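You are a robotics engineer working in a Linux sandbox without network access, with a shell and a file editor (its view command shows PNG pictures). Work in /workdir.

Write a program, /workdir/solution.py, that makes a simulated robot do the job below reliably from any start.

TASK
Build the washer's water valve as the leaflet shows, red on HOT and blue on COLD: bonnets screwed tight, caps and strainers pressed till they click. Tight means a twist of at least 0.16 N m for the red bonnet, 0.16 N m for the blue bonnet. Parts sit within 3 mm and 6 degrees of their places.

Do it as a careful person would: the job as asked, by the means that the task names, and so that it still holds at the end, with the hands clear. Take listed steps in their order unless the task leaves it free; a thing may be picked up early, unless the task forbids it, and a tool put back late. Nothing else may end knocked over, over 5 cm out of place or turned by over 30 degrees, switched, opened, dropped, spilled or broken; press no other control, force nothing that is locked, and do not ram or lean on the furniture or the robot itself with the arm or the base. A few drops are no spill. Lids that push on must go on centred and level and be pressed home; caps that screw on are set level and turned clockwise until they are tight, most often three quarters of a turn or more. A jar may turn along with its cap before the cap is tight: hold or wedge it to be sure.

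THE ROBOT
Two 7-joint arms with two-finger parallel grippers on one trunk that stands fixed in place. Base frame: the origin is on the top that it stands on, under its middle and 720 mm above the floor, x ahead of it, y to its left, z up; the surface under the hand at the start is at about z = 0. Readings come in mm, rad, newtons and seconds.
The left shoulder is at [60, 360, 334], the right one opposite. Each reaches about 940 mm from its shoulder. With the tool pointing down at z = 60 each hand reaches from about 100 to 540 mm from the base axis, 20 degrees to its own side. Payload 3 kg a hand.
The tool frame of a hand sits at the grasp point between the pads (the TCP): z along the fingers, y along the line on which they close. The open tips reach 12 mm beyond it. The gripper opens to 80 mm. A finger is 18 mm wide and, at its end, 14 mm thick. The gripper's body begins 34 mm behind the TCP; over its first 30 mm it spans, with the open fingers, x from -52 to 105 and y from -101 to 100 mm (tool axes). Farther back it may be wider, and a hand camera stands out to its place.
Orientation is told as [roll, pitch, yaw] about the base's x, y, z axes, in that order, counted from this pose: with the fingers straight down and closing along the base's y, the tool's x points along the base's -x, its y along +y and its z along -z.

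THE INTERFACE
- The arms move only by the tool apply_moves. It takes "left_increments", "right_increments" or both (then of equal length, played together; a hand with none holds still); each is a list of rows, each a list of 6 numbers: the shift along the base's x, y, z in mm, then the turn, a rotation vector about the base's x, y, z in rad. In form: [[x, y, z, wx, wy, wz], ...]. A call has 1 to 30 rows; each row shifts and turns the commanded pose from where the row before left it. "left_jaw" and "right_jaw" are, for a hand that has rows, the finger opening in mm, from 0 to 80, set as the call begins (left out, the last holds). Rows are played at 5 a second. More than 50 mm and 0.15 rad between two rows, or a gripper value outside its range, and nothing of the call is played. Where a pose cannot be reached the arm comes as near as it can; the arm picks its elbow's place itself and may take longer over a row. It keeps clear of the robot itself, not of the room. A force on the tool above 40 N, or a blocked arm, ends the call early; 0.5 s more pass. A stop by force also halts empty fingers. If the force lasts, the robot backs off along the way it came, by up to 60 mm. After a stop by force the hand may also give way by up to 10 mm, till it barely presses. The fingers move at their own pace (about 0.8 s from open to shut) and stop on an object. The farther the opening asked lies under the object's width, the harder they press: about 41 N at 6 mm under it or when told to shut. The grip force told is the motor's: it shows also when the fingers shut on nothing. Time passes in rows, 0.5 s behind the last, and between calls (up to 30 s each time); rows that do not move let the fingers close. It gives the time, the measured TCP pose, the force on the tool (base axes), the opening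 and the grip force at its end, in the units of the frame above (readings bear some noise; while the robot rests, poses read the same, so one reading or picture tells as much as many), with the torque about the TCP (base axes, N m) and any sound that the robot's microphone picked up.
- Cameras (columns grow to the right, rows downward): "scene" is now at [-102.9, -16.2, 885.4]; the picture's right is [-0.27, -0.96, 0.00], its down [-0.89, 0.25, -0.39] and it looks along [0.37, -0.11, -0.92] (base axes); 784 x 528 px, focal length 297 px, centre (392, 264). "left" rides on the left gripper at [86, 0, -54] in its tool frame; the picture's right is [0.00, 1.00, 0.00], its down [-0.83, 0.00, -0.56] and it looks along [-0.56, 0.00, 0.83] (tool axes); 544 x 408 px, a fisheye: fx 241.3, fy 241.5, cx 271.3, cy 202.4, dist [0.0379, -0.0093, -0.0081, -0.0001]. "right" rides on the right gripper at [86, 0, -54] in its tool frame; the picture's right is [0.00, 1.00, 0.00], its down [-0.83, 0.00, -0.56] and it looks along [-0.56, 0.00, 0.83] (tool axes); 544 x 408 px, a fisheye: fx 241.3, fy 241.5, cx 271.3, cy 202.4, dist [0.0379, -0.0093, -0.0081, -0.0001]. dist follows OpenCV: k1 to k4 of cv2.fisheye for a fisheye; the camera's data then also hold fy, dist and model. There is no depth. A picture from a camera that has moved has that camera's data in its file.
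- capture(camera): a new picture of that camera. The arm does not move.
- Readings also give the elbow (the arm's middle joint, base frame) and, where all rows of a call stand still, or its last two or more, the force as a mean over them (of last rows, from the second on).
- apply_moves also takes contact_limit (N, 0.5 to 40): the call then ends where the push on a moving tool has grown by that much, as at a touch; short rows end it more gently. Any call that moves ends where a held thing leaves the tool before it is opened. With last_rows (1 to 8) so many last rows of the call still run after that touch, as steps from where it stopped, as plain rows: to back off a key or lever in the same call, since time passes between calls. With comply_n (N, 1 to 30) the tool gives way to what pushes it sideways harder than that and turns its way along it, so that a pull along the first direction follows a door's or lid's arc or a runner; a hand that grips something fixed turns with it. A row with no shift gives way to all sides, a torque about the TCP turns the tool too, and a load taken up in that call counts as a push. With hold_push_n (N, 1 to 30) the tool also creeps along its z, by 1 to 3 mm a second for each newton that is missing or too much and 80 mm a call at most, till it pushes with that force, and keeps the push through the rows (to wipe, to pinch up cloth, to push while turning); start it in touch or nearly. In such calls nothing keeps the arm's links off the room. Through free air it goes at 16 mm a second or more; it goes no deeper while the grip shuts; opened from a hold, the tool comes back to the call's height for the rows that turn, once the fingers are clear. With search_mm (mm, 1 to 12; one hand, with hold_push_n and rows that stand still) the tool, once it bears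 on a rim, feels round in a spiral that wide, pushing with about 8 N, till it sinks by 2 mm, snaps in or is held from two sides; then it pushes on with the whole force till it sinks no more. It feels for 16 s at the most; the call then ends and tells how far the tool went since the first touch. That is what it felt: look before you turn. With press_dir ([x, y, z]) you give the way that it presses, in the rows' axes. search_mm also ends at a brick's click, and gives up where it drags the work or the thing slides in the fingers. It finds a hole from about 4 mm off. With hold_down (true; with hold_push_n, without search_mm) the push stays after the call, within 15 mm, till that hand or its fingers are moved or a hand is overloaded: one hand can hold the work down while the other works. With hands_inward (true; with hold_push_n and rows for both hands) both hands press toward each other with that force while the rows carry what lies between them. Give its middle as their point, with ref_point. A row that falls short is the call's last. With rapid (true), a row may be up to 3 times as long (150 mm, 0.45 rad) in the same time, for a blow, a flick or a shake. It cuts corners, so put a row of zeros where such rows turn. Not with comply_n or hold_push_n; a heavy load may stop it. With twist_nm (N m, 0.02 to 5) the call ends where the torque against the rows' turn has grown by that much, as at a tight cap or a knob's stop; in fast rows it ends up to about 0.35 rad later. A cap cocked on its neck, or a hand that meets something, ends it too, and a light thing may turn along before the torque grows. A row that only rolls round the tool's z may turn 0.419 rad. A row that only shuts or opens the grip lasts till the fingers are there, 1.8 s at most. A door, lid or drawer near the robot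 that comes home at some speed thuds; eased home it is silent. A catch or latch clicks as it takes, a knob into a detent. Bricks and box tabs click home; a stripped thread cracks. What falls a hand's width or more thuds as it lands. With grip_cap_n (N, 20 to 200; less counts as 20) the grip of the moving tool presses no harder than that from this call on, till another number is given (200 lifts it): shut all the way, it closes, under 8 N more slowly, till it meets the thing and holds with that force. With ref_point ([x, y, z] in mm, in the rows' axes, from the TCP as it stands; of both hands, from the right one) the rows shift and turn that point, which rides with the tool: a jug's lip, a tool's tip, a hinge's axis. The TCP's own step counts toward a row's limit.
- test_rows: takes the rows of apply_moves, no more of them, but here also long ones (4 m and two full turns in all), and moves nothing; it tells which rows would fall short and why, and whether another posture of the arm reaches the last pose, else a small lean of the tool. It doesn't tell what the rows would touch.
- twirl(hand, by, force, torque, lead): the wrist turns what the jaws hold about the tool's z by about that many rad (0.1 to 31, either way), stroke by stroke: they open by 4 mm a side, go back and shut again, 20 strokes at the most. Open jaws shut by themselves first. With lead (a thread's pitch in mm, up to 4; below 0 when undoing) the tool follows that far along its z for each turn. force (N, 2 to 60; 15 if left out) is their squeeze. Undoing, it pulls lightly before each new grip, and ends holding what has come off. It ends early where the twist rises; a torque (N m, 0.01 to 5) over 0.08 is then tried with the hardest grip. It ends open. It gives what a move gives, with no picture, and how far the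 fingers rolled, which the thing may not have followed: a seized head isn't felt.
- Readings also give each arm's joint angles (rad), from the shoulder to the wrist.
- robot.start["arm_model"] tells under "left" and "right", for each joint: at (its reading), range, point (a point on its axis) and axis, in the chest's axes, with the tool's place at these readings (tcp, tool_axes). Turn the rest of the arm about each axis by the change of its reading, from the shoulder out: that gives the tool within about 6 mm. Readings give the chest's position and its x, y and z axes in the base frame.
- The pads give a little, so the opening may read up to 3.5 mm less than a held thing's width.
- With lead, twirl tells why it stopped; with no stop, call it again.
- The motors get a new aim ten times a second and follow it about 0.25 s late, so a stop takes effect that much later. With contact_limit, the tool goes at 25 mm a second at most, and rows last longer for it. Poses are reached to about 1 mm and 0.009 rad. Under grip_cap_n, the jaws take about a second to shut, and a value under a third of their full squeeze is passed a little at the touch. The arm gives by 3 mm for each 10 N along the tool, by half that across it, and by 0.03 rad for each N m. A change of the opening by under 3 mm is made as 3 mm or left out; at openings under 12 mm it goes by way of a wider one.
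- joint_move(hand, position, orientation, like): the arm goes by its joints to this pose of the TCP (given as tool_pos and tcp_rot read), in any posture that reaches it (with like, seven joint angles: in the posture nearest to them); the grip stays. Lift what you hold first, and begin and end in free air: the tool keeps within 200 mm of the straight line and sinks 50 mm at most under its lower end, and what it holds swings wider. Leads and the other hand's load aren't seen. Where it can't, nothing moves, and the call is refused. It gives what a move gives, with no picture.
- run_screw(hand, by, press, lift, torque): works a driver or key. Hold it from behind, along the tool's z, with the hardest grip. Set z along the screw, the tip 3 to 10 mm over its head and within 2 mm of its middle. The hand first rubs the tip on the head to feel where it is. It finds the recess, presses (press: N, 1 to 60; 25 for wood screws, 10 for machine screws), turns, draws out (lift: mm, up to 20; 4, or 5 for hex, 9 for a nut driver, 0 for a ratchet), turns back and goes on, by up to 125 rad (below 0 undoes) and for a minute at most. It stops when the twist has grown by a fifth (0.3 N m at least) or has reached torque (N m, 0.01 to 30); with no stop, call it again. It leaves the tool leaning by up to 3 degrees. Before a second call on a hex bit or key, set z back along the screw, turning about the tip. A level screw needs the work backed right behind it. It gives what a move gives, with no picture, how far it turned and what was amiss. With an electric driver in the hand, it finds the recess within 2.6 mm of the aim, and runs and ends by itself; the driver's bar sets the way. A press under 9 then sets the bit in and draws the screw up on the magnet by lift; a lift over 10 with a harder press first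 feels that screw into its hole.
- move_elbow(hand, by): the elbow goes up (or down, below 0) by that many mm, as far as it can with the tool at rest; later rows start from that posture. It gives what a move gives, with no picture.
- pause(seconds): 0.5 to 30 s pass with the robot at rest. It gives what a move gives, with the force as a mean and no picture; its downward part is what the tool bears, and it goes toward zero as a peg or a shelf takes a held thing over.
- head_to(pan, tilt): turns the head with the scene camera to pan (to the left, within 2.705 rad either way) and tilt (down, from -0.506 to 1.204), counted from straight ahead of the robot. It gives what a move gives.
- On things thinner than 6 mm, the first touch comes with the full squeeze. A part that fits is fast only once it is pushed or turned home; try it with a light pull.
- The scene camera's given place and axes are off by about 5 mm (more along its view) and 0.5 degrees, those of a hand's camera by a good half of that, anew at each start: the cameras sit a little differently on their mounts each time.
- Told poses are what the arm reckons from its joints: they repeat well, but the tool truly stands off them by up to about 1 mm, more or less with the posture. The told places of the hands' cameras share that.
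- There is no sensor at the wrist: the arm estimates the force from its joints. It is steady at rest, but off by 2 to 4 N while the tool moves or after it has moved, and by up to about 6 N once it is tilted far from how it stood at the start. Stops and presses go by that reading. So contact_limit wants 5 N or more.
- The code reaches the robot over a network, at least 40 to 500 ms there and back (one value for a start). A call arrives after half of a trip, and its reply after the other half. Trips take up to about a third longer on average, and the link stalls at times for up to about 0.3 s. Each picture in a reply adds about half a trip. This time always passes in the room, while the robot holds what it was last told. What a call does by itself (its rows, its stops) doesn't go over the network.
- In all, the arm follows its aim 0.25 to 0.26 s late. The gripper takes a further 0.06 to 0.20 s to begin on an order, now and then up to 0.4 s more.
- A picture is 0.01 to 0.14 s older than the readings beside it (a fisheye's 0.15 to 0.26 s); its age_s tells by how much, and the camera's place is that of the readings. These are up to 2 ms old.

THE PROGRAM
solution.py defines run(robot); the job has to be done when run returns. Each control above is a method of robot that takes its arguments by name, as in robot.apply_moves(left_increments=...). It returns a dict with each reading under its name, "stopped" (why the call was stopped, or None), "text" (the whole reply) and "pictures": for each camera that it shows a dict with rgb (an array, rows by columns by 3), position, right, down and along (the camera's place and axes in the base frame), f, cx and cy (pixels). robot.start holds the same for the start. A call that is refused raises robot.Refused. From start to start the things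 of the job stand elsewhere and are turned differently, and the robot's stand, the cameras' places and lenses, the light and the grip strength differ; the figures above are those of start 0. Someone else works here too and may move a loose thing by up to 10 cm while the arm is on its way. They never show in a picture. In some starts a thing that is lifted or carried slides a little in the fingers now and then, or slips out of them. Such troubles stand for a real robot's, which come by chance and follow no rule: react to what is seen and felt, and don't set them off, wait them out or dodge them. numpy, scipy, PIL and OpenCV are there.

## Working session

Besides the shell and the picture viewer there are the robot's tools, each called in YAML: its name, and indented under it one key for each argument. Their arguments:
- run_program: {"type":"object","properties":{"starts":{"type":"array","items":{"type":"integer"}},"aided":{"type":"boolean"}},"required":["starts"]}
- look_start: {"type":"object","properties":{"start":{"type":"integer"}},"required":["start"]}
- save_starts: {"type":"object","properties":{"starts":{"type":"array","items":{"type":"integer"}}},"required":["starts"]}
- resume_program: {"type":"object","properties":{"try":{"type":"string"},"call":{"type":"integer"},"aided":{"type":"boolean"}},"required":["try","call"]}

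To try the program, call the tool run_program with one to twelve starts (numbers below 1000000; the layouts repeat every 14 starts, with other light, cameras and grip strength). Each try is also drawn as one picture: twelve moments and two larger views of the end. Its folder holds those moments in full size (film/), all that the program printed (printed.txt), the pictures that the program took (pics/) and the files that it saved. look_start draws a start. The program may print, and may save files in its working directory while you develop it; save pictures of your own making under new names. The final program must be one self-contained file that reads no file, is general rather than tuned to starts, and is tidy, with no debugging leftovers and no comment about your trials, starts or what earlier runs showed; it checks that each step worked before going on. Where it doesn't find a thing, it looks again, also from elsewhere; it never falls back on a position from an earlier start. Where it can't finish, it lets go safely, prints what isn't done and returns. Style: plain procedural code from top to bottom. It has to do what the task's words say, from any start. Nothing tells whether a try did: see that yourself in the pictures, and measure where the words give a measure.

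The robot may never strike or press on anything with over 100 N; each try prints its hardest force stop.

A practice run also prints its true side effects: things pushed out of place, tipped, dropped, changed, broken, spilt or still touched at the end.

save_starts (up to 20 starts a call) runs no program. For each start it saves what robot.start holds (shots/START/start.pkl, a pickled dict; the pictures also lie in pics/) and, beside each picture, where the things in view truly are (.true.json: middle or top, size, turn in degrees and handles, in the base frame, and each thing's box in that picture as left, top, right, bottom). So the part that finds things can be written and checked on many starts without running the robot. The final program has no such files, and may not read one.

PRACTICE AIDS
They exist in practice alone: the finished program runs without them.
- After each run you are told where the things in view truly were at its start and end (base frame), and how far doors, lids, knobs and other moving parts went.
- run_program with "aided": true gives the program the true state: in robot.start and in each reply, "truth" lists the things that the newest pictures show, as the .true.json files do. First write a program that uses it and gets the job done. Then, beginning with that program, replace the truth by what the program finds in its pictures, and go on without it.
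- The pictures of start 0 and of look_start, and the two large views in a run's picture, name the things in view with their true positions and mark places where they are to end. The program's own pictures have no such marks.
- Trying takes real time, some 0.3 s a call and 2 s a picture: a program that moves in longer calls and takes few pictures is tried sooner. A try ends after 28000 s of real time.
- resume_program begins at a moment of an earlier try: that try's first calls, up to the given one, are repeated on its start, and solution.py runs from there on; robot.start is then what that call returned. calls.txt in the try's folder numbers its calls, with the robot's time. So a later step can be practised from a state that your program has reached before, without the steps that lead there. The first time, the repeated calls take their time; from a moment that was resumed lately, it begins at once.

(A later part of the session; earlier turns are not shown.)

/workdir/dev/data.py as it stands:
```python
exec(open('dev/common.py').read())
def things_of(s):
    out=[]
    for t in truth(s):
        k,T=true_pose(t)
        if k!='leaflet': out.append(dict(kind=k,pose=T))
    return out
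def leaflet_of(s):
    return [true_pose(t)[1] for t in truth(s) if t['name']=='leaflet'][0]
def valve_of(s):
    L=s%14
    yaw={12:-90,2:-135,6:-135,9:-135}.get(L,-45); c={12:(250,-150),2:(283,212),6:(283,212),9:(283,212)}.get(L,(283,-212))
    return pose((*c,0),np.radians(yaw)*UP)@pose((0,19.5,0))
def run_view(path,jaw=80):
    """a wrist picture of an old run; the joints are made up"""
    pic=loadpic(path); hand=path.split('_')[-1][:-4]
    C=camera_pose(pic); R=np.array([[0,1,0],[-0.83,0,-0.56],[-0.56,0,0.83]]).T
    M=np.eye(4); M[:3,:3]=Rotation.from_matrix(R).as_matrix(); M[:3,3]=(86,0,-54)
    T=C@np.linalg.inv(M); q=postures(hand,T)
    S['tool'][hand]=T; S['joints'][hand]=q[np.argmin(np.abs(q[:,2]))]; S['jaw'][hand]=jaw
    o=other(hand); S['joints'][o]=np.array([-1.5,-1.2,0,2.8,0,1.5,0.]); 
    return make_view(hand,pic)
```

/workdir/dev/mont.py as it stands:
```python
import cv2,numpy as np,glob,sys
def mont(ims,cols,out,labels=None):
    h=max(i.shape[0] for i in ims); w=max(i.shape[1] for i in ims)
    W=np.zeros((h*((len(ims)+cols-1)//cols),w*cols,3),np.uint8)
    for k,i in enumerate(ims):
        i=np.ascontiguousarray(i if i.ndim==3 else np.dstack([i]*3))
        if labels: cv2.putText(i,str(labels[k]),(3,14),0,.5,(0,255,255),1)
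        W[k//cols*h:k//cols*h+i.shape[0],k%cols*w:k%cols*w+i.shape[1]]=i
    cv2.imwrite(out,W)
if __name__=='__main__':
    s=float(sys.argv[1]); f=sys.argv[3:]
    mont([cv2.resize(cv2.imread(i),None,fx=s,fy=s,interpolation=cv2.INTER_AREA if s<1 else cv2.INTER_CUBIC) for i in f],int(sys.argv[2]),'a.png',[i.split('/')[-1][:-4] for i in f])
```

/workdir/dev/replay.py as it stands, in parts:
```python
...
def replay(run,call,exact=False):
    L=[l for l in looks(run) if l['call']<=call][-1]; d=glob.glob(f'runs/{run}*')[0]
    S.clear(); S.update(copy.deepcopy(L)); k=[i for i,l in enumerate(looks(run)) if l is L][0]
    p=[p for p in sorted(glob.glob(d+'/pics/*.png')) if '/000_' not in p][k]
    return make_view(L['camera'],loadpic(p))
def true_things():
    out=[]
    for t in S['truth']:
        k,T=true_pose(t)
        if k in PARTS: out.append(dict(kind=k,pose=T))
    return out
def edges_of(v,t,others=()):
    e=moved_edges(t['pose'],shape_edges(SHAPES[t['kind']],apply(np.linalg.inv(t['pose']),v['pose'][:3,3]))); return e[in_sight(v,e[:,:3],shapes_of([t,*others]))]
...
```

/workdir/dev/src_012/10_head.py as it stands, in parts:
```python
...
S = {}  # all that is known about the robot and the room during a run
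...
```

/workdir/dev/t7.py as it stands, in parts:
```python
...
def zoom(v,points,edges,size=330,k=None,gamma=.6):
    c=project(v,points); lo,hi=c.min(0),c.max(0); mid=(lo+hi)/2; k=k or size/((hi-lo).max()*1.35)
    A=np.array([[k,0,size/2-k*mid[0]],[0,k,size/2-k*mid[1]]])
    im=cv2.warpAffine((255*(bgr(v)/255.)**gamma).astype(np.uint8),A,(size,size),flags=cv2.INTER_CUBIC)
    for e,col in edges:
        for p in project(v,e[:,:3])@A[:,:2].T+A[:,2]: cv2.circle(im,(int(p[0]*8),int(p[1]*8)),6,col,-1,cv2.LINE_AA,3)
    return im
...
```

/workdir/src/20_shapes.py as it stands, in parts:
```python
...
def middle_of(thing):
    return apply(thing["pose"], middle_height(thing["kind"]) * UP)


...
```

```bash
cd /workdir && cat src/80_handle.py src/85_fit.py src/90_run.py
```

```text
# ---------------------------------------------------------------- taking parts and setting them down

def opening(kind):
    return GRIPS[family(kind)][3]


def others_than(thing):
    return [t for t in S["fixed"] + S["loose"] if t is not thing]


def forget(thing):
    S["loose"] = [t for t in S["loose"] if t is not thing]


def has_room(hand, around, tool, jaw):
    """Whether the hand can still come straight down to a pose, now that the things around it are seen afresh."""
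    balls = carried(np.array([shifted(tool, z * UP) for z in (0, 20, 40)]), hand_balls(jaw))
    return shape_gap(balls, around["shape"]).min() > 0.5


def lower(hand, tool, beyond):
    """Goes gently down till the hand touches something, or is that far under a pose; gives the height left."""
    way = S["tool"][hand][2, 3] - tool[2, 3] + beyond
    if way > 0.5:
        slide(hand, shifted(aim_of(hand), -way * UP), step=2.5, contact_limit=6)
    return S["tool"][hand][2, 3] - tool[2, 3]


def sharpened(view, thing):
    """A loose part laid onto the picture's edges, with the share of its edges that is found."""
    spread = [2, 2, 0.2, 1e-3, 1e-3, 0.08 if has_heading(thing) else 1e-3]
    others = [t for t in S["fixed"] + S["loose"] if t["kind"] != thing["kind"] or apart(t, thing) > 30]
    T, share = fit_thing(view, thing, spread, (5, 4, 3, 2, 2), pose(heart_of(thing)), others)
    return dict(thing, pose=T, share=share)


def look_closely(hand, thing):
    """A part as the hand's camera shows it now, or None; its former pose is tried along with the fresh sighting."""
    view, seen = look_around(hand)
    rivals = [new for new in seen if new["kind"] == thing["kind"] and apart(new, thing) < 45]
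    if thing["kind"] != "plunger":
        rivals += [new for new in [polished(view, loose_pixels(view), thing, 42)] if is_plain(new)]
    now = max((sharpened(view, rival) for rival in rivals), key=lambda t: t["share"] * t["gain"], default=None)
    forget(thing)
    if now:
        S["loose"] = [old for old in S["loose"] if not is_same(old, now)] + [now]
    return now


def pick(hand, thing, tool, posture):
    """Looks at a part from above and grips it; tells False if things no longer stand as planned."""
    kind = thing["kind"]
    work_with(hand)
    travel(hand, posture)
    now = look_closely(hand, thing)
    if now and not has_heading(now):
        now["pose"] = pose(now["pose"][:3, 3], heading(thing["pose"]) * UP)
    if now is None or apart(now, thing) > 14 or np.linalg.norm(turn_between(thing["pose"], now["pose"])) > 0.3:
        return False
    in_hand = np.linalg.inv(tool) @ thing["pose"]
    tool = now["pose"] @ np.linalg.inv(in_hand)
    if not has_room(hand, surroundings(hand, [now]), tool, opening(kind)):
        return False
    slide(hand, shifted(tool, 45 * UP), jaw=opening(kind))
    slide(hand, tool, contact_limit=8)
    if miss(hand, tool) > 3:
        raise Trouble(f"the fingers met something on the way to the {kind}")
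    set_jaw(hand, 0)
    if S["jaw"][hand] < 3:
        raise Trouble(f"the fingers shut beside the {kind}")
    forget(now)
    S["held"] = {"kind": kind, "pose": in_hand}
    rise(hand)
    check_hold(hand)
    return True


def measure_hold(hand, view):
    """Brings the held part's pose in the hand up to date."""
    tool, held = S["tool"][hand], S["held"]
    thing = {"kind": held["kind"], "pose": tool @ held["pose"]}
    twist = 0.05 if held["kind"] == "coil" else 1e-3
    T, share = fit_thing(view, thing, [0.5, 0.6, 1.5, 0.005, 0.02, twist], (4, 3, 2, 2), tool)
    held["pose"] = np.linalg.inv(tool) @ T


def let_go(hand):
    """Opens the fingers, and lifts them clear."""
    set_jaw(hand, opening(S["held"]["kind"]))
    S["held"] = None
    rise(hand)
    set_jaw(hand, 80)


def put(hand, tilt):
    """Sets the held part down on a free place of the table, at this tilt."""
    held, kind = S["held"], S["held"]["kind"]
    for _ in range(4):
        thing = {"kind": kind, "pose": S["tool"][hand] @ held["pose"]}
        plan = best_put(hand, thing, held["pose"], tilt, S["joints"][hand])
        if plan is None:
            break
        tool, posture, settled = plan
        place = tool @ held["pose"]
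        travel(hand, posture)
        measure_hold(hand, look_around(hand)[0])
        check_hold(hand)
        tool = place @ np.linalg.inv(held["pose"])
        around = surroundings(hand)
        if has_room(hand, around, tool, opening(kind)) and shape_gap(carried(tool[None], load_balls(hand)), around["shape"]) > 5:
            slide(hand, shifted(tool, 12 * UP))
            lower(hand, tool, 5)
            check_hold(hand)
            let_go(hand)
            S["loose"].append({"kind": kind, "pose": settled, "error": 12.0, "fit": 1.0})
            look_around(hand)
            return
    raise Trouble(f"no place to set the {kind} down")


def fetch(kind):
    """Brings a part upright into the builder's hand, by way of the table and the other hand where needed."""
    for _ in range(14):
        if not known(kind):
            search(kind)
        thing, (hand, tool, posture, tilt) = first_step(kind)
        if pick(hand, thing, tool, posture):
            if tilt is None:
                return
            put(hand, tilt)
    raise Trouble(f"the {kind} does not come to hand")


def first_step(kind):
    for thing in known(kind):
        step = next_step(thing)
        if step:
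            return thing, step
    S["loose"] = [thing for thing in S["loose"] if thing["kind"] != kind]
    raise Trouble(f"no hand can get at the {kind}")


# ---------------------------------------------------------------- fitting parts to the valve

SITES = {  # a part's place along y and its height when home; how far above that it hovers, meets the valve, comes to rest
    "diaphragm": (0, 43, 33, 7, 0), "bonnet": (0, 42, 42, 13, 7), "plunger": (0, 61, 57, 41, 0),
    "coil": (0, 58, 72, 56, 0), "cap": (0, 93, 39, 21, 1.5), "strainer": (INLET_Y, 28, 47, 13, 1.5)}


def site_of(kind, colour):
    """A part's pose when it is home, in the valve's frame."""
    y, z = SITES[family(kind)][:2]
    return pose((SEAT_X[colour], y, z))


def bring_above(hand, kind, colour, attempt):
    """Carries the held part over its site and looks at both; gives the tool's pose for the part being home."""
    held, valve, site = S["held"], S["fixed"][0]["pose"], site_of(kind, colour)
    spins = [0] if kind == "coil" else SPINS
    tools = [valve @ site @ pose(turn=spin * UP) @ np.linalg.inv(held["pose"]) for spin in spins]
    found = best_approaches(hand, surroundings(hand), tools, opening(kind), SITES[family(kind)][2], S["joints"][hand], 3 + 2 * attempt)
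    if not found:
        put(hand, 0.0)
        raise Trouble(f"the hand has no room to fit the {kind} as it holds it")
    _, tool, posture = found[attempt % len(found)]
    place = np.linalg.inv(valve) @ tool @ held["pose"]
    travel(hand, posture)
    view = look(hand)
    check_hold(hand)
    measure_hold(hand, view)
    valve, _ = fit_valve(view, valve)
    return valve @ place @ np.linalg.inv(held["pose"])


def insert(hand, kind, tool):
    """Lowers the held part till it rests in its site, feeling round where it meets a rim."""
    _, _, _, entry, rest = SITES[family(kind)]
    slide(hand, shifted(tool, (entry + 4) * UP))
    for _ in range(3):
        if lower(hand, tool, 3) < rest + 2.5:
            return check_hold(hand)
        check_hold(hand)
        play(hand, np.zeros((5, 6)), hold_push_n=8, search_mm=4, press_dir=[0, 0, -1])
    raise Trouble(f"the {kind} does not go in")


def press(hand, kind):
    for force in (12, 18, 24, 30):
        if not S["clicked"]:
            play(hand, np.zeros((8, 6)), hold_push_n=force, press_dir=[0, 0, -1])
    if not S["clicked"]:
        raise Trouble(f"the {kind} does not click")


def screw(hand, kind):
    """Turns the bonnet till the twist shows it tight; one that binds early is taken off again."""
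    turned = 0.0
    for _ in range(4):
        reply = note(S["robot"].twirl(hand=hand, by=12, force=30, torque=TIGHT, lead=PITCH))
        turned += reply["fingers rolled"]
        if reply["stopped"]:
            break
    if turned > 12 and "twist" in str(reply["stopped"]):
        return
    note(S["robot"].twirl(hand=hand, by=-min(turned + 3, 30), force=40, lead=-PITCH))
    set_jaw(hand, 0)
    raise Trouble(f"the {kind} does not screw down")


TIGHT = 0.22  # N m, with a margin over the 0.16 asked for
PITCH = 2.0


def fit_part(kind, colour, attempt):
    hand = S["builder"]
    tool = bring_above(hand, kind, colour, attempt)
    S["clicked"] = False
    insert(hand, kind, tool)
    if family(kind) == "bonnet":
        screw(hand, kind)
    if family(kind) in ("cap", "strainer"):
        press(hand, kind)
    let_go(hand)
    thing = {"kind": kind, "pose": S["fixed"][0]["pose"] @ site_of(kind, colour)}
    check_site(hand, thing)
    S["fixed"].append(thing)


def check_site(hand, thing):
    view = look(hand)
    T, share = fit_thing(view, thing, [0.4, 0.4, 3, 0.01, 0.01, 0.08 if thing["kind"] == "coil" else 1e-3], (6, 4, 3, 2, 2), thing["pose"], S["fixed"])
    return T, share


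def recover():
    """Lifts the hand clear after a mishap and, if it is empty, opens it and looks around."""
    hand = S["working"]
    if hand is None:
        return
    if S["jaw"][hand] < 3:
        S["held"] = None
    rise(hand)
    if S["jaw"][hand] < 3:
        S["held"] = None
    if S["held"] is None:
        set_jaw(hand, 80)
        look_around(hand, 300)
    elif hand != S["builder"] or abs(S["held"]["pose"][2, 2]) < 0.95:
        put(hand, tilt_of({"pose": S["tool"][hand] @ S["held"]["pose"]}))


def install(kind, colour):
    for attempt in range(7):
        try:
            if attempt:
                recover()
            if S["held"] is None:
                fetch(kind)
            fit_part(kind, colour, attempt)
            return
        except Trouble as trouble:
            print(f"{trouble}; trying again")
    raise Trouble(f"the {kind} could not be fitted")


# ---------------------------------------------------------------- the job

def run(robot):
    S.clear()
    S.update(robot=robot, joints={}, tool={}, aim={}, jaw={}, mount={}, fixed=[], loose=[], held=None, working=None,
             clicked=False, ceiling=0.0)
    note(robot.start)
    steps = [(f"{colour} {part}" if part in ("bonnet", "cap") else part, colour)
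             for part in ("diaphragm", "bonnet", "plunger", "coil", "cap", "strainer") for colour in SEAT_X]
    try:
        survey()
        while steps:
            install(*steps[0])
            steps.pop(0)
        park()
        print("The valve is built.")
    except (Trouble, robot.Refused) as trouble:
        print(f"Stopped: {trouble}.")
        print("Not done:", ", ".join(f"{family(kind)} on the {colour} side" for kind, colour in steps))
```

```bash
cd /workdir && ls . dev runs && cat dev/trace.py dev/replay.py dev/t4.py dev/t22.py dev/ed.py dev/guard.py
```

```text
.:
a.png
b.png
c.png
dev
m0.png
m1.png
pics
runs
shots
solution.py
src
start0

dev:
colours.pkl
common.py
data.py
e1.py
e2.py
e3.py
e4.py
e5.py
e6.py
ed.py
fitvalve.py
guard.py
kin.py
kin0.py
mont.py
parts.py
replay.py
show.py
src_012
t10.py
t11.py
t12.py
t13.py
t14.py
t15.py
t16.py
t17.py
t18.py
t19.py
t2.py
t20.py
t21.py
t22.py
t4.py
t5.py
t6.py
t7.py
t8.py
t9.py
trace.py
undist.py

runs:
002_start0
003_start6
004_start12
005_start12
005_start26
007_start0
007_start3
007_start9
008_start0
008_start3
008_start9
009_start0
009_start3
009_start9
010_start0
010_start12
010_start3
010_start9
011_start3
012_start100
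012_start101
012_start110
012_start112
013_start196
013_start198
013_start199
013_start201
013_start202
013_start205
013_start207
013_start208
014_start202
015_start196
015_start198
015_start202
015_start207


# ======== development logging only
import pickle, time, traceback
np.set_printoptions(precision=1,suppress=True,linewidth=250)
_N={'black diaphragm':'diaphragm','steel plunger':'plunger','solenoid coil':'coil','red coil cap':'red cap','blue coil cap':'blue cap','inlet strainer':'strainer','plunger holder':'holder'}
_D={'truth':[],'clock':0,'calls':0,'looks':[]}
_f=open('log.txt','w')
def _log(*a): print(f"[{_D['calls']:3d} {_D['clock']:4.0f}s]",*a,file=_f,flush=True)
def _true(kind,p):
    c=[t for t in _D['truth'] if _N.get(t['name'],t['name'])==kind]
    if not c: return 'no truth'
    t=min(c,key=lambda t:np.linalg.norm(np.array(t['centre'])-p)); m=np.array(t['centre'],float)
    if kind=='coil': m=m-6.5*(pose(turn=np.radians(t['yaw'])*UP)@pose(turn=(0,np.radians(t['tilt']),0)))[:3,1]
    return f"true-est {m-p} tilt {t['tilt']} yaw {t['yaw']}"
class _Spy:
    def __init__(s,r): s.r=r; s.start=r.start; s.Refused=r.Refused
    def __getattr__(s,name):
        def call(**k):
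            try: r=getattr(s.r,name)(**k)
            except s.Refused as e: _log('REFUSED',name,e); raise
            if _D['clock']>1900: raise SystemExit
            _D['calls']+=1; _D['clock']=r.get('clock',_D['clock'])
            if name=='capture':
                tr=r.get('truth',[]); _D['truth']=tr.get('things',tr) if isinstance(tr,dict) else tr
                import copy; _D['looks'].append(copy.deepcopy(dict({x:S.get(x) for x in S if x!='robot'},camera=k['camera'],call=_D['calls'],truth=_D['truth'])))
            h=k.get('hand') or ('left' if 'left_increments' in k else 'right' if 'right_increments' in k else None)
            st=str(r.get('stopped'))
            if h and (name=='twirl' or 'hold_push_n' in k or r.get('heard') or (st!='None' and 'as much as was asked' not in st)):
                _log('    ',name,{a:b for a,b in k.items() if 'increments' not in a and a not in('like','orientation','position','hand','press_dir')},np.array(r[h+'_tool_pos']),'F',r[h+'_ft_force'],'w',r[h+'_grip_width'],st.split(';')[0][-90:],{a:b for a,b in r.items() if not a.startswith(('left_','right_','chest','head','text','clock','stopped','pictures','truth'))})
            return r
        return call
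def _wrap(name,before=None,after=None):
    f=globals()[name]
    def g(*a,**k):
        t0=time.process_time(); b=before(*a) if before else None
        r=f(*a,**k)
        if after: after(r,b,time.process_time()-t0,*a)
        return r
    globals()[name]=g
def _fit(r,b,dt,view,thing,*a):
    if thing['kind'] in('holder','leaflet'): return
    T,share=r; t=dict(kind=thing['kind'],pose=T); fr=a[2]
    _log('    fit',thing['kind'],'moved',(T[:3,3]-thing['pose'][:3,3])@fr[:3,:3],np.degrees(turn_between(thing['pose'],T)@fr[:3,:3]),f'share {share:.2f}',_true(t['kind'],middle_of(t)),f"est yaw {np.degrees(heading(T)):.0f} tilt {np.degrees(tilt_of(t)):.0f}")
_wrap('fit_thing',None,_fit)
_wrap('fit_valve',None,lambda r,b,dt,v,V:_log('    valve',r[0][:3,3]-V[:3,3],np.degrees(turn_between(V,r[0])),f'{r[1]:.2f}'))
_wrap('calibrate',None,lambda r,b,dt,v,V:_log('calibrate',len(v),r[0][:3,3],r[1][:3,3],f'{np.degrees(heading(r[1])):.2f} {r[2]:.2f}'))
_wrap('survey',None,lambda r,b,dt:_log('survey',f'{dt:.0f}s',[(t['kind'],middle_of(t)[:2].round().tolist(),round(t['error'])) for t in S['loose']]))
_wrap('pick',lambda h,t,tool,q:_log('  pick',t['kind'],h,tool[:3,3],f'lean {np.arcsin(tool[2,0]):.2f} tilt {tilt_of(t):.2f}'),lambda r,b,dt,h,*a:_log('  picked' if r else '  NOT AS PLANNED','w',S['jaw'][h]))
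_wrap('put',lambda h,tilt:_log('  put',h,f'{tilt:.2f}'),lambda r,b,dt,h,*a:_log('  was put',S['tool'][h][:3,3],f'cpu {dt:.0f}s'))
_wrap('lower',None,lambda r,b,dt,h,tool,by:_log('    lower',S['tool'][h][:3,3]-tool[:3,3]))
_wrap('search',lambda k:_log('SEARCH',k))
_wrap('recover',lambda *a:_log('RECOVER'))
_wrap('install',lambda *a:_log('install',*a))
_wrap('fit_part',lambda *a:_log('  fit_part',*a))
_print=print
def print(*a,**k):
    _print(*a,**k)
    if 'file' not in k: _log('PRINT',*a)
_run=run
def run(robot):
    try: _run(_Spy(robot))
    except SystemExit: _log('TOO LONG')
    except Exception: _log(traceback.format_exc()); raise
    finally: _log('end cpu',time.process_time()); pickle.dump(_D['looks'],open('looks.pkl','wb'))
exec(open('dev/data.py').read())
exec(open('dev/t7.py').read().split("if __name__")[0].split('\n',1)[1])
import functools,copy
@functools.lru_cache(None)
def looks(run): return pickle.load(open(glob.glob(f'runs/{run}*')[0]+'/looks.pkl','rb'))
def replay(run,call,exact=False):
    L=[l for l in looks(run) if l['call']<=call][-1]; d=glob.glob(f'runs/{run}*')[0]
    S.clear(); S.update(copy.deepcopy(L)); k=[i for i,l in enumerate(looks(run)) if l is L][0]
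    p=[p for p in sorted(glob.glob(d+'/pics/*.png')) if '/000_' not in p][k]
    return make_view(L['camera'],loadpic(p))
def true_things():
    out=[]
    for t in S['truth']:
        k,T=true_pose(t)
        if k in PARTS: out.append(dict(kind=k,pose=T))
    return out
def edges_of(v,t,others=()):
    e=moved_edges(t['pose'],shape_edges(SHAPES[t['kind']],apply(np.linalg.inv(t['pose']),v['pose'][:3,3]))); return e[in_sight(v,e[:,:3],shapes_of([t,*others]))]
def std_clear(view):
    leaflet = [(T, half + 7, is_round, colour) for T, half, is_round, colour in shape_of(S["leaflet"])]
    return clear_pixels(view, shapes_of(S["fixed"]) + leaflet + held_shape())
exec(open('dev/t2.py').read())
ORDER=['diaphragm','diaphragm','red bonnet','blue bonnet','plunger','plunger','coil','coil','red cap','blue cap','strainer','strainer']
for s in map(int,sys.argv[1:]):
    setup(s); t0=time.time(); out=[]
    for kind in ORDER:
        c=[t for t in S['loose'] if t['kind']==kind]
        if not c: out.append('?'); continue
        t=c[0]; o=kind[:7]+':'
        for n in range(5):
            t1=time.time()
            st=next_step(t)
            if not st: o+='!!!!!!!'; break
            hand,tool,q,tilt=st
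            o+=f"{hand[0].upper()}{np.degrees(np.arcsin(tool[2,0])):.0f}"+('p' if abs(tool[2,1])>.1 else '')
            if tilt is None: break
            tool2,q2,P=best_put(hand,t,np.linalg.inv(tool)@t['pose'],tilt,q)
            o+=f">{np.degrees(np.arcsin(tool2[2,0])):.0f}({P[0,3]:.0f},{P[1,3]:.0f})[{time.time()-t1:.0f}s] "; t['pose']=P
        S['loose']=[x for x in S['loose'] if x is not t]; out.append(o)
    print(s,'; '.join(out),round(time.time()-t0),flush=True)
exec(open('dev/replay.py').read())
ims=[];lab=[]
for run,call in (('013_start196',269),('013_start196',279),('013_start196',288),('013_start207',254),('013_start207',242),('013_start207',251),('013_start196',304),('013_start205',261)):
    v=replay(run,call); T=S['tool'][v['camera']]; t=min([t for t in true_things() if t['kind']=='coil'],key=lambda t:np.linalg.norm(middle_of(t)-T[:3,3]))
    t['pose'],sh=fit_thing(v,t,[1,1,.3,1e-3,1e-3,1e-3],(3,2,2),t['pose'])
    e=edges_of(v,t); ims.append(zoom(v,e[:,:3],[(e,(0,255,0)),(moved_edges(t['pose'],ring_edge(0,0,34,9)),(0,0,255))],400,gamma=.5)); lab.append(f'{run[4:]} {call} {sh:.2f}')
mont(ims,4,'a.png',lab)
def sub(p,a,b):
    s=open(p).read(); assert a in s,(p,a); open(p,'w').write(s.replace(a,b))
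def between(p,a,b,new):
    s=open(p).read(); i=s.index(a); j=s.index(b,i) if b else len(s); open(p,'w').write(s[:i]+new+s[j:])
exec(open('dev/common.py').read())
import re,collections
D=[]; why=collections.Counter()
for f in sorted(glob.glob('runs/015*/guard.pkl')):
    for s in pickle.load(open(f,'rb')):
        m=re.search(r'\(row (\d+): (.*?); short by ([\d.]+) mm and ([\d.]+) rad',s['text'])
        if not m: why[s['text'][:60]]+=1; continue
        row,reason,short,rad=int(m[1]),m[2],float(m[3]),float(m[4]); why[(reason,row>3)]+=1
        if row<=3 or 'meet' not in reason or short>21 or rad>0.02: continue
        h=s['h']; T=shifted(s['Q'],-s['d']*(20*(row-3)-short))
        q=s['q0']; A=s['T0']
        for r in s['rows'][:3]:
            A=nudged(A,np.array(r)); q=follow(h,q,A,12)[0,-1]
        q=follow(h,q,T,8)[0,-1]
        D.append(dict(s,T=T,q=q,reason=reason,miss=np.linalg.norm(link_poses(h,q)[0,8,:3,3]-T[:3,3])))
if __name__=='__main__':
    for k,v in why.most_common(): print(k,v)
    R=collections.defaultdict(list)
    for s in D:
        h=s['h']; B=robot_balls(h,s['q'],s['jaw'])[0]; O=robot_balls(other(h),s['o'],80)[0]; best=None
        for nm,a,b in (('other',B[9:],O),('post',B[9:],POST_BALLS),('own',B[24:],B[:14])):
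            g=cdist(a[:,:3],b[:,:3])-a[:,3:]-b[:,3]; i,j=np.unravel_index(g.argmin(),g.shape); i+=len(B)-len(a)
            part='arm%d'%ARM_BALLS[i,0] if i<40 else 'palm' if i<70 else 'body' if i<86 else 'box' if i<94 else 'cam' if i<99 else 'finger'
            obst=('L%d'%ARM_BALLS[min(j,39),0]) if nm!='post' else ('foot' if j<2 else 'bracket' if j<12 else 'pole')
            if best is None or g.min()<best[0]: best=(g.min(),nm,obst,part)
        R[best[1:]+(s['reason'][-12:],)].append(best[0])
    for k in sorted(R): print(k,len(R[k]),np.percentile(R[k],[0,20,50,80,100]).round())
```

View /workdir/start0/pics/000_scene.png

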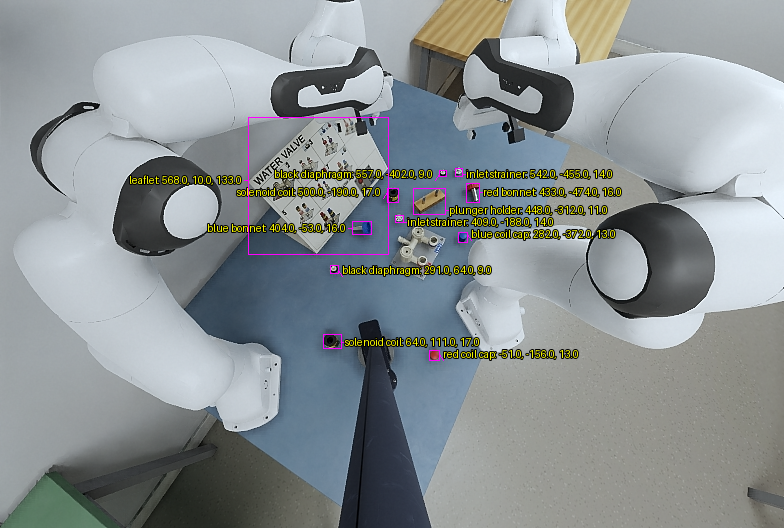

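```bash
cd /workdir && cat dev/t2.py dev/common.py; for r in 198 199 202; do echo == $r; grep -n -E "REFUSED|PRINT" runs/013_start$r/log.txt | cut -c1-260 | awk '{k=$3 $4 $5 $6 $7 $8 $9 $10 $11 $12 $13 $14 $15 $16; if(!(k in s)){s[k]=1; print}}' | head -12; done
```

```text
exec(open('dev/common.py').read())
def setup(s):
    d=start(s); v=make_view('scene',d['pictures']['scene'])
    L=s%14
    yaw={12:-90,2:-135,6:-135,9:-135}.get(L,-45); c={12:(250,-150),2:(283,212),6:(283,212),9:(283,212)}.get(L,(283,-212))
    V=pose((*c,0),np.radians(yaw)*UP)@pose((0,19.5,0))
    S['wall']=np.r_[V[:3,1],V[:3,1]@V[:3,3]+510]; S['middle']=V[:3,3]
    S['fixed']=[dict(kind='valve',pose=V)]
    pl=[]
    for t in truth(s):
        k,T=true_pose(t)
        if k=='leaflet': S['leaflet']=dict(kind='leaflet',pose=T)
        else: S['loose'].append(dict(kind=k,pose=T))
    S['table']=V@pose((0,87,0)); S['table_half']=np.array([700,423.])
    S['rest']={h:resting_posture(h) for h in HANDS}; S['joints'].update(S['rest']); S['working']=None
    S['builder']='left' if c[1]<0 else 'right'
    if not any(t['kind']=='holder' for t in S['loose']):
        a,b=[t['pose'][:3,3] for t in S['loose'] if t['kind']=='plunger'] if sum(t['kind']=='plunger' for t in S['loose'])==2 else (np.array([158,123,6.]),np.array([158-49,123-27,6.]))
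        S['loose'].append(dict(kind='holder',pose=pose((a+b)/2*(1,1,0),np.arctan2(*(a-b)[1::-1])*UP)))
    return d
import sys,glob,json,pickle,time,os
sys.path.insert(0,'/workdir/dev')
from mont import mont
from scipy.optimize import least_squares
exec(''.join(open(f).read() for f in sorted(glob.glob('/workdir/src/*.py'))))
np.set_printoptions(precision=2,suppress=True,linewidth=170)
def start(s):
    d=pickle.load(open(f'/workdir/shots/{s}/start.pkl','rb'))
    S.clear(); S.update(aim={},working=None,joints={},tool={},jaw={},mount={},fixed=[],loose=[],held=None,clicked=False); note(d)
    return d
def truth(s):
    seen={}
    for c in ['scene','left','right']:
        for t in json.load(open(f'/workdir/shots/{s}/pics/000_{c}.true.json'))['things']: seen[(t['name'],tuple(t['centre']))]=t
    return list(seen.values())
NAMES={'black diaphragm':'diaphragm','steel plunger':'plunger','solenoid coil':'coil','red coil cap':'red cap','blue coil cap':'blue cap','inlet strainer':'strainer','plunger holder':'holder'}
def true_pose(t):
    k=NAMES.get(t['name'],t['name'])
    T=pose(t['centre'],np.radians(t['yaw'])*UP)@pose(turn=(0,np.radians(t['tilt']),0))@pose((0,-6.5 if k=='coil' else 0,-t['size'][2]/2))
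    return k,T
def loadpic(path):
    path=path.replace('.png','')
    c=json.load(open(path+'.json')); c['rgb']=cv2.imread(path+'.png')[:,:,::-1].copy(); return c
def bgr(v): return np.ascontiguousarray(v['rgb'][:,:,::-1].clip(0,255).astype(np.uint8))
def outline(im,m,col=(0,255,255)):
    cs,_=cv2.findContours(m.astype(np.uint8),cv2.RETR_LIST,cv2.CHAIN_APPROX_NONE); cv2.drawContours(im,cs,-1,col,1)
== 198
20:[ 61  150s] REFUSED joint_move it found no way there; nothing moved
59:[141  378s] REFUSED joint_move it found no way there; nothing moved
79:[184  541s] PRINT the plunger slipped out of the fingers; trying again
104:[226  609s] PRINT the right arm does not take its planned way; trying again
144:[261  664s] PRINT Stopped: the coil could not be fitted.
145:[261  664s] PRINT Not done: coil on the red side, coil on the blue side, cap on the red side, cap on the blue side, strainer on the red side, strainer on the blue side
== 199
1:[ 16   30s] REFUSED joint_move it found no way there; nothing moved
2:[ 17   31s] REFUSED joint_move it found no way there; nothing moved
3:[ 18   33s] REFUSED joint_move it found no way there; nothing moved
5:[ 19   35s] REFUSED joint_move it found no way there; nothing moved
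8:[ 20   36s] REFUSED joint_move it found no way there; nothing moved
10:[ 21   37s] REFUSED joint_move it found no way there; nothing moved
12:[ 22   38s] REFUSED joint_move it found no way there; nothing moved
14:[ 23   39s] REFUSED joint_move it found no way there; nothing moved
16:[ 24   40s] REFUSED joint_move it found no way there; nothing moved
18:[ 25   41s] REFUSED joint_move it found no way there; nothing moved
20:[ 26   42s] REFUSED joint_move it found no way there; nothing moved
22:[ 27   43s] REFUSED joint_move it found no way there; nothing moved
== 202
18:[ 58  141s] PRINT the fingers shut beside the diaphragm; trying again
31:[ 81  181s] REFUSED joint_move it found no way there; nothing moved
32:[ 82  185s] REFUSED joint_move it found no way there; nothing moved
33:[ 83  186s] REFUSED joint_move it found no way there; nothing moved
34:[ 84  188s] PRINT the right arm does not take its planned way; trying again
37:[ 88  191s] REFUSED joint_move it found no way there; nothing moved
38:[ 89  196s] PRINT the right arm does not take its planned way; trying again
41:[ 92  199s] REFUSED joint_move it found no way there; nothing moved
42:[ 93  203s] PRINT the right arm does not take its planned way; trying again
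45:[ 96  206s] REFUSED joint_move it found no way there; nothing moved
46:[ 97  210s] PRINT the right arm does not take its planned way; trying again
49:[100  213s] REFUSED joint_move it found no way there; nothing moved
```

```bash
cd /workdir && python dev/guard.py 2>&1 | head -70; cat dev/t18.py; cat dev/t20.py
```

```text
("the arm would meet the robot's body", False) 310
("the arm would meet the robot's body", True) 262
('the arm would meet the other arm', False) 148
('joint 2, 4 at its end (1 is at the shoulder)', False) 92
('the arm would meet the other arm', True) 68
('joint 2, 7 at its end (1 is at the shoulder)', False) 67
('joint 4 at its end (1 is at the shoulder)', True) 55
('joint 7 at its end (1 is at the shoulder)', False) 34
('the arm is stretched', False) 28
every row is in reach 16
('joint 2, 4 at its end (1 is at the shoulder)', True) 15
('joint 4 at its end (1 is at the shoulder)', False) 13
('joint 4, 7 at its end (1 is at the shoulder)', True) 3
('joint 4, 7 at its end (1 is at the shoulder)', False) 3
('joint 4, 6 at its end (1 is at the shoulder)', True) 2
('the arm is stretched', True) 1
('joint 1, 2 at its end (1 is at the shoulder)', False) 1
('joint 2, 4, 7 at its end (1 is at the shoulder)', False) 1
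('joint 7 at its end (1 is at the shoulder)', True) 1
('other', 'L0', 'body', "robot's body") 1 [42. 42. 42. 42. 42.]
('other', 'L0', 'box', "robot's body") 12 [30. 34. 36. 38. 40.]
('other', 'L0', 'cam', "robot's body") 13 [18. 25. 30. 34. 38.]
('other', 'L0', 'finger', "robot's body") 6 [24. 30. 33. 37. 43.]
('other', 'L0', 'palm', "robot's body") 44 [10. 28. 31. 37. 45.]
('other', 'L1', 'arm5', 'he other arm') 1 [0. 0. 0. 0. 0.]
('other', 'L1', 'arm6', 'he other arm') 2 [ 9. 10. 12. 13. 14.]
('other', 'L1', 'arm6', "robot's body") 1 [24. 24. 24. 24. 24.]
('other', 'L1', 'body', "robot's body") 1 [42. 42. 42. 42. 42.]
('other', 'L1', 'box', "robot's body") 3 [24. 28. 35. 35. 35.]
('other', 'L1', 'cam', 'he other arm') 2 [-0.  2.  4.  7.  8.]
('other', 'L1', 'cam', "robot's body") 2 [35. 39. 45. 51. 55.]
('other', 'L1', 'palm', 'he other arm') 1 [11. 11. 11. 11. 11.]
('other', 'L1', 'palm', "robot's body") 2 [16. 18. 22. 25. 28.]
('other', 'L2', 'arm5', 'he other arm') 15 [-17.  -1.   5.   8.  18.]
('other', 'L2', 'arm5', "robot's body") 5 [-10.  -9.   3.  11.  30.]
('other', 'L2', 'arm6', 'he other arm') 33 [-4.  7. 12. 17. 22.]
('other', 'L2', 'arm6', "robot's body") 9 [13. 20. 27. 31. 39.]
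('other', 'L2', 'arm7', 'he other arm') 3 [ 9.  9. 10. 11. 11.]
('other', 'L2', 'cam', 'he other arm') 1 [25. 25. 25. 25. 25.]
('other', 'L2', 'cam', "robot's body") 1 [8. 8. 8. 8. 8.]
('own', 'L0', 'cam', "robot's body") 5 [29. 30. 31. 31. 32.]
('own', 'L0', 'palm', "robot's body") 10 [23. 26. 28. 29. 35.]
('own', 'L1', 'arm5', "robot's body") 9 [-43. -39. -29.   1.  10.]
('own', 'L1', 'arm6', "robot's body") 8 [-38. -19.  -3.   0.   9.]
('own', 'L1', 'cam', "robot's body") 3 [26. 29. 32. 35. 37.]
('own', 'L1', 'palm', "robot's body") 1 [14. 14. 14. 14. 14.]
('own', 'L2', 'arm5', "robot's body") 15 [-95. -21.  16.  45.  83.]
('own', 'L2', 'arm6', "robot's body") 20 [-25.  15.  28.  32.  35.]
('own', 'L2', 'cam', "robot's body") 1 [18. 18. 18. 18. 18.]
('post', 'bracket', 'body', "robot's body") 18 [-38. -36. -29. -19.  12.]
('post', 'bracket', 'box', "robot's body") 6 [-28. -24. -22. -19. -18.]
('post', 'bracket', 'cam', "robot's body") 9 [-30. -27. -20. -15.  34.]
('post', 'bracket', 'finger', "robot's body") 4 [-15. -14. -13.  -7.   2.]
('post', 'bracket', 'palm', "robot's body") 12 [-24. -20. -15.  -7.  28.]
('post', 'foot', 'finger', "robot's body") 1 [5. 5. 5. 5. 5.]
('post', 'foot', 'palm', "robot's body") 1 [-13. -13. -13. -13. -13.]
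('post', 'pole', 'arm3', "robot's body") 1 [31. 31. 31. 31. 31.]
('post', 'pole', 'arm5', 'he other arm') 3 [-58. -44. -23.  -3.  11.]
('post', 'pole', 'arm5', "robot's body") 24 [-67. -49. -35.   0.  29.]
('post', 'pole', 'arm6', "robot's body") 1 [2. 2. 2. 2. 2.]
('post', 'pole', 'cam', "robot's body") 4 [-11.  -6.  -2.  -0.   1.]
('post', 'pole', 'palm', "robot's body") 2 [5. 5. 6. 6. 6.]
exec(open('dev/replay.py').read())
def gaps(h,q,jaw=80):
    B=robot_balls(h,q,jaw)[0]; O=robot_balls(other(h),S['joints'][other(h)],80)[0]; n=len(ARM_BALLS)
    out=[]
    for nm,a,b in (('other',B[9:],O),('post',B[9:],POST_BALLS),('own',B[31:],B[:14])):
        g=cdist(a[:,:3],b[:,:3])-a[:,3:]-b[:,3]; i,j=np.unravel_index(g.argmin(),g.shape); out.append(f'{nm} {g.min():.0f} ({i+len(B)-len(a)},{j})')
    return ' '.join(out)
if __name__=='__main__':
  for run in ('013_start198','013_start202','013_start205','013_start207','013_start196'):
    Ls=looks(run)
    sel=Ls[-3:] if '196' not in run else [l for l in Ls if 315<l['call']<335]
    for L in sel:
        S.clear(); S.update(copy.deepcopy(L)); h=S['working']; print(run,L['call'],h,S['tool'][h][:3,3],S['joints'][h],gaps(h,S['joints'][h]))
    kind={'198':'coil','202':'red bonnet'}.get(run[-3:])
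    if kind:
        t,(h,tool,q,tilt)=first_step(kind); print('   goal',h,tool[:3,3],q,gaps(h,q),'| down',gaps(h,follow(h,q,tool,4)[0,-1],opening(kind)))
exec(open('dev/guard.py').read().split("if __name__")[0])
R=collections.defaultdict(list)
for s in D:
    if s['c'][1]==0: continue
    h=s['h']; B=robot_balls(h,s['q'],s['jaw'])[0]; own=np.sign(s['c'][1])==SIDE[h]
    O=(B if own else robot_balls(other(h),s['o'],80)[0])[:19].copy()
    O[4:,3]+=12
    O=np.concatenate([O[4:],[(60+x,s['c'][1],z,r) for x,z,r in ((0,25,98),(0,70,98),(0,112,96),(-80,30,100))]])
    a=B[24:] if not own else B[31:]
    if own: O=np.concatenate([O[:10],O[-4:]])
    g=cdist(a[:,:3],O[:,:3])-a[:,3:]-O[:,3]; i,j=np.unravel_index(g.argmin(),g.shape); i+=len(B)-len(a)
    part='arm%d'%ARM_BALLS[i,0] if i<40 else 'palm' if i<70 else 'body' if i<86 else 'box' if i<94 else 'cam' if i<99 else 'finger'
    R[(own,'foot' if j>=len(O)-4 else 'L%d'%ARM_BALLS[j+4,0],part)].append(g.min())
for k in sorted(R): print(k,len(R[k]),np.percentile(R[k],[0,20,50,80,100]).round())
```

```bash
cd /workdir && cat dev/t7.py | head -20; cat dev/mont.py; cat > dev/t23.py <<'E'
exec(open('dev/replay.py').read())
ims=[];lab=[]
for run,call in (('013_start196',269),('013_start196',279),('013_start196',288),('013_start207',254),('013_start207',242),('013_start205',261)):
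    v=replay(run,call); T=S['tool'][v['camera']]; t=min([t for t in true_things() if t['kind']=='coil'],key=lambda t:np.linalg.norm(middle_of(t)-T[:3,3]))
    e=edges_of(v,t); ims.append(zoom(v,e[:,:3],[],500,gamma=.5)); lab.append(f'{run[4:]} {call}')
mont(ims,3,'a.png',lab)
E
python dev/t23.py; grep -h -E "calibrate|slipped|NOT AS" runs/013*/log.txt | cut -c1-150
```

```text
exec(open('dev/data.py').read())
def held_views(runs=('010_start9','010_start12')):
    for run in runs:
        s=int(run.split('start')[1]); d=start(s)
        for kind,hand,in_hand,tool,told,mount,jaw,joints,tr,rgb in pickle.load(open(f'runs/{run}/held.pkl','rb')):
            pic=dict(d['pictures'][hand]); pic.update(rgb=rgb,position=told[:3,3],right=told[:3,0],down=told[:3,1],along=told[:3,2])
            S['tool'][hand]=tool; S['joints'][hand]=joints; S['jaw'][hand]=jaw; S['mount'][hand]=mount
            v=make_view(hand,pic); v['rgb']=rgb.astype(np.float32)
            yield kind,hand,in_hand,tool,v
def zoom(v,points,edges,size=330,k=None,gamma=.6):
    c=project(v,points); lo,hi=c.min(0),c.max(0); mid=(lo+hi)/2; k=k or size/((hi-lo).max()*1.35)
    A=np.array([[k,0,size/2-k*mid[0]],[0,k,size/2-k*mid[1]]])
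    im=cv2.warpAffine((255*(bgr(v)/255.)**gamma).astype(np.uint8),A,(size,size),flags=cv2.INTER_CUBIC)
    for e,col in edges:
        for p in project(v,e[:,:3])@A[:,:2].T+A[:,2]: cv2.circle(im,(int(p[0]*8),int(p[1]*8)),6,col,-1,cv2.LINE_AA,3)
    return im
if __name__=='__main__':
    ims=[];lab=[]
    for kind,hand,in_hand,tool,v in held_views(('010_start9',)):
        T=tool@in_hand; e=moved_edges(T,shape_edges(SHAPES[kind],apply(np.linalg.inv(T),v['pose'][:3,3])))
import cv2,numpy as np,glob,sys
def mont(ims,cols,out,labels=None):
    h=max(i.shape[0] for i in ims); w=max(i.shape[1] for i in ims)
    W=np.zeros((h*((len(ims)+cols-1)//cols),w*cols,3),np.uint8)
    for k,i in enumerate(ims):
        i=np.ascontiguousarray(i if i.ndim==3 else np.dstack([i]*3))
        if labels: cv2.putText(i,str(labels[k]),(3,14),0,.5,(0,255,255),1)
        W[k//cols*h:k//cols*h+i.shape[0],k%cols*w:k%cols*w+i.shape[1]]=i
    cv2.imwrite(out,W)
if __name__=='__main__':
    s=float(sys.argv[1]); f=sys.argv[3:]
    mont([cv2.resize(cv2.imread(i),None,fx=s,fy=s,interpolation=cv2.INTER_AREA if s<1 else cv2.INTER_CUBIC) for i in f],int(sys.argv[2]),'a.png',[i.split('/')[-1][:-4] for i in f])
[ 15   29s] calibrate 2 [ 1.3  1.  -2.9] [ 296.3 -199.9    0. ] -45.36 0.88
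[ 31   59s] calibrate 4 [ 1.8  3.1 -2.6] [ 296.3 -199.4    0. ] -45.12 0.89
[ 60  139s] PRINT the diaphragm slipped out of the fingers; trying again
[269  651s]   NOT AS PLANNED w 79.9
[ 17   35s] calibrate 2 [-0.5 -1.9  3.6] [296.1 199.8   0. ] -134.79 0.89
[ 33   66s] calibrate 4 [ 0.3 -0.1  5.8] [295.6 199.4   0. ] -134.93 0.87
[184  541s] PRINT the plunger slipped out of the fingers; trying again
[ 18   38s] calibrate 3 [-0.7  1.8  3.4] [ 296.1 -199.4    0. ] -45.05 0.88
[ 33   73s] calibrate 4 [2.4 1.  3. ] [ 295.3 -200.4    0. ] -45.04 0.88
[ 17   35s] calibrate 2 [-2.   0.9 -2.6] [296.  199.8   0. ] -134.92 0.90
[ 34   69s] calibrate 4 [-0.5  0.4 -7.5] [296.2 199.6   0. ] -135.07 0.88
[ 16   32s] calibrate 2 [-1.6  3.4 -2.5] [294.5 199.9   0. ] -135.00 0.87
[ 33   66s] calibrate 4 [-0.8  1.1 -2.3] [294.4 199.6   0. ] -135.25 0.87
[ 39  107s]   NOT AS PLANNED w 79.9
[ 25   51s] calibrate 4 [-1.2  0.4  2.4] [ 294.2 -199.6    0. ] -44.70 0.86
[ 42   86s] calibrate 4 [ 1.2  2.3 -1.5] [ 294.5 -199.     0. ] -45.00 0.86
[229  619s]   NOT AS PLANNED w 79.6
[263  674s]   NOT AS PLANNED w 79.6
[266  679s]   NOT AS PLANNED w 79.6
[269  683s]   NOT AS PLANNED w 79.6
[290  711s]   NOT AS PLANNED w 79.6
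[ 23   47s] calibrate 4 [3.5 3.9 0.7] [ 268.3 -149.1    0. ] -89.84 0.80
[ 40   85s] calibrate 4 [-1.   2.5 -0.5] [ 268.5 -149.3    0. ] -90.17 0.85
[207  602s]   NOT AS PLANNED w 79.5
[231  655s]   NOT AS PLANNED w 79.8
[238  672s]   NOT AS PLANNED w 79.5
[241  678s]   NOT AS PLANNED w 79.5
[270  759s]   NOT AS PLANNED w 79.5
[276  781s]   NOT AS PLANNED w 80.1
[322  878s]   NOT AS PLANNED w 80.1
[325  887s]   NOT AS PLANNED w 80.1
[337  915s]   NOT AS PLANNED w 80.1
[352  948s]   NOT AS PLANNED w 80.1
[364  980s]   NOT AS PLANNED w 80.1
[376 1010s]   NOT AS PLANNED w 80.1
[388 1041s]   NOT AS PLANNED w 80.1
[399 1071s]   NOT AS PLANNED w 80.1
[411 1100s]   NOT AS PLANNED w 80.1
[423 1130s]   NOT AS PLANNED w 80.1
[435 1162s]   NOT AS PLANNED w 80.1
[447 1191s]   NOT AS PLANNED w 80.1
[459 1222s]   NOT AS PLANNED w 80.1
[471 1253s]   NOT AS PLANNED w 80.1
[483 1283s]   NOT AS PLANNED w 80.1
[495 1310s]   NOT AS PLANNED w 80.1
[507 1340s]   NOT AS PLANNED w 80.1
[522 1375s]   NOT AS PLANNED w 80.1
[534 1405s]   NOT AS PLANNED w 80.1
[545 1432s]   NOT AS PLANNED w 80.1
[557 1460s]   NOT AS PLANNED w 80.1
[568 1486s]   NOT AS PLANNED w 80.1
[580 1518s]   NOT AS PLANNED w 80.1
[592 1545s]   NOT AS PLANNED w 80.1
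[603 1573s]   NOT AS PLANNED w 80.1
[615 1602s]   NOT AS PLANNED w 80.1
[627 1630s]   NOT AS PLANNED w 80.1
[639 1661s]   NOT AS PLANNED w 80.1
[651 1690s]   NOT AS PLANNED w 80.1
[663 1720s]   NOT AS PLANNED w 80.1
[675 1751s]   NOT AS PLANNED w 80.1
[690 1788s]   NOT AS PLANNED w 80.1
[702 1816s]   NOT AS PLANNED w 80.1
[714 1848s]   NOT AS PLANNED w 80.1
[726 1879s]   NOT AS PLANNED w 80.1
```

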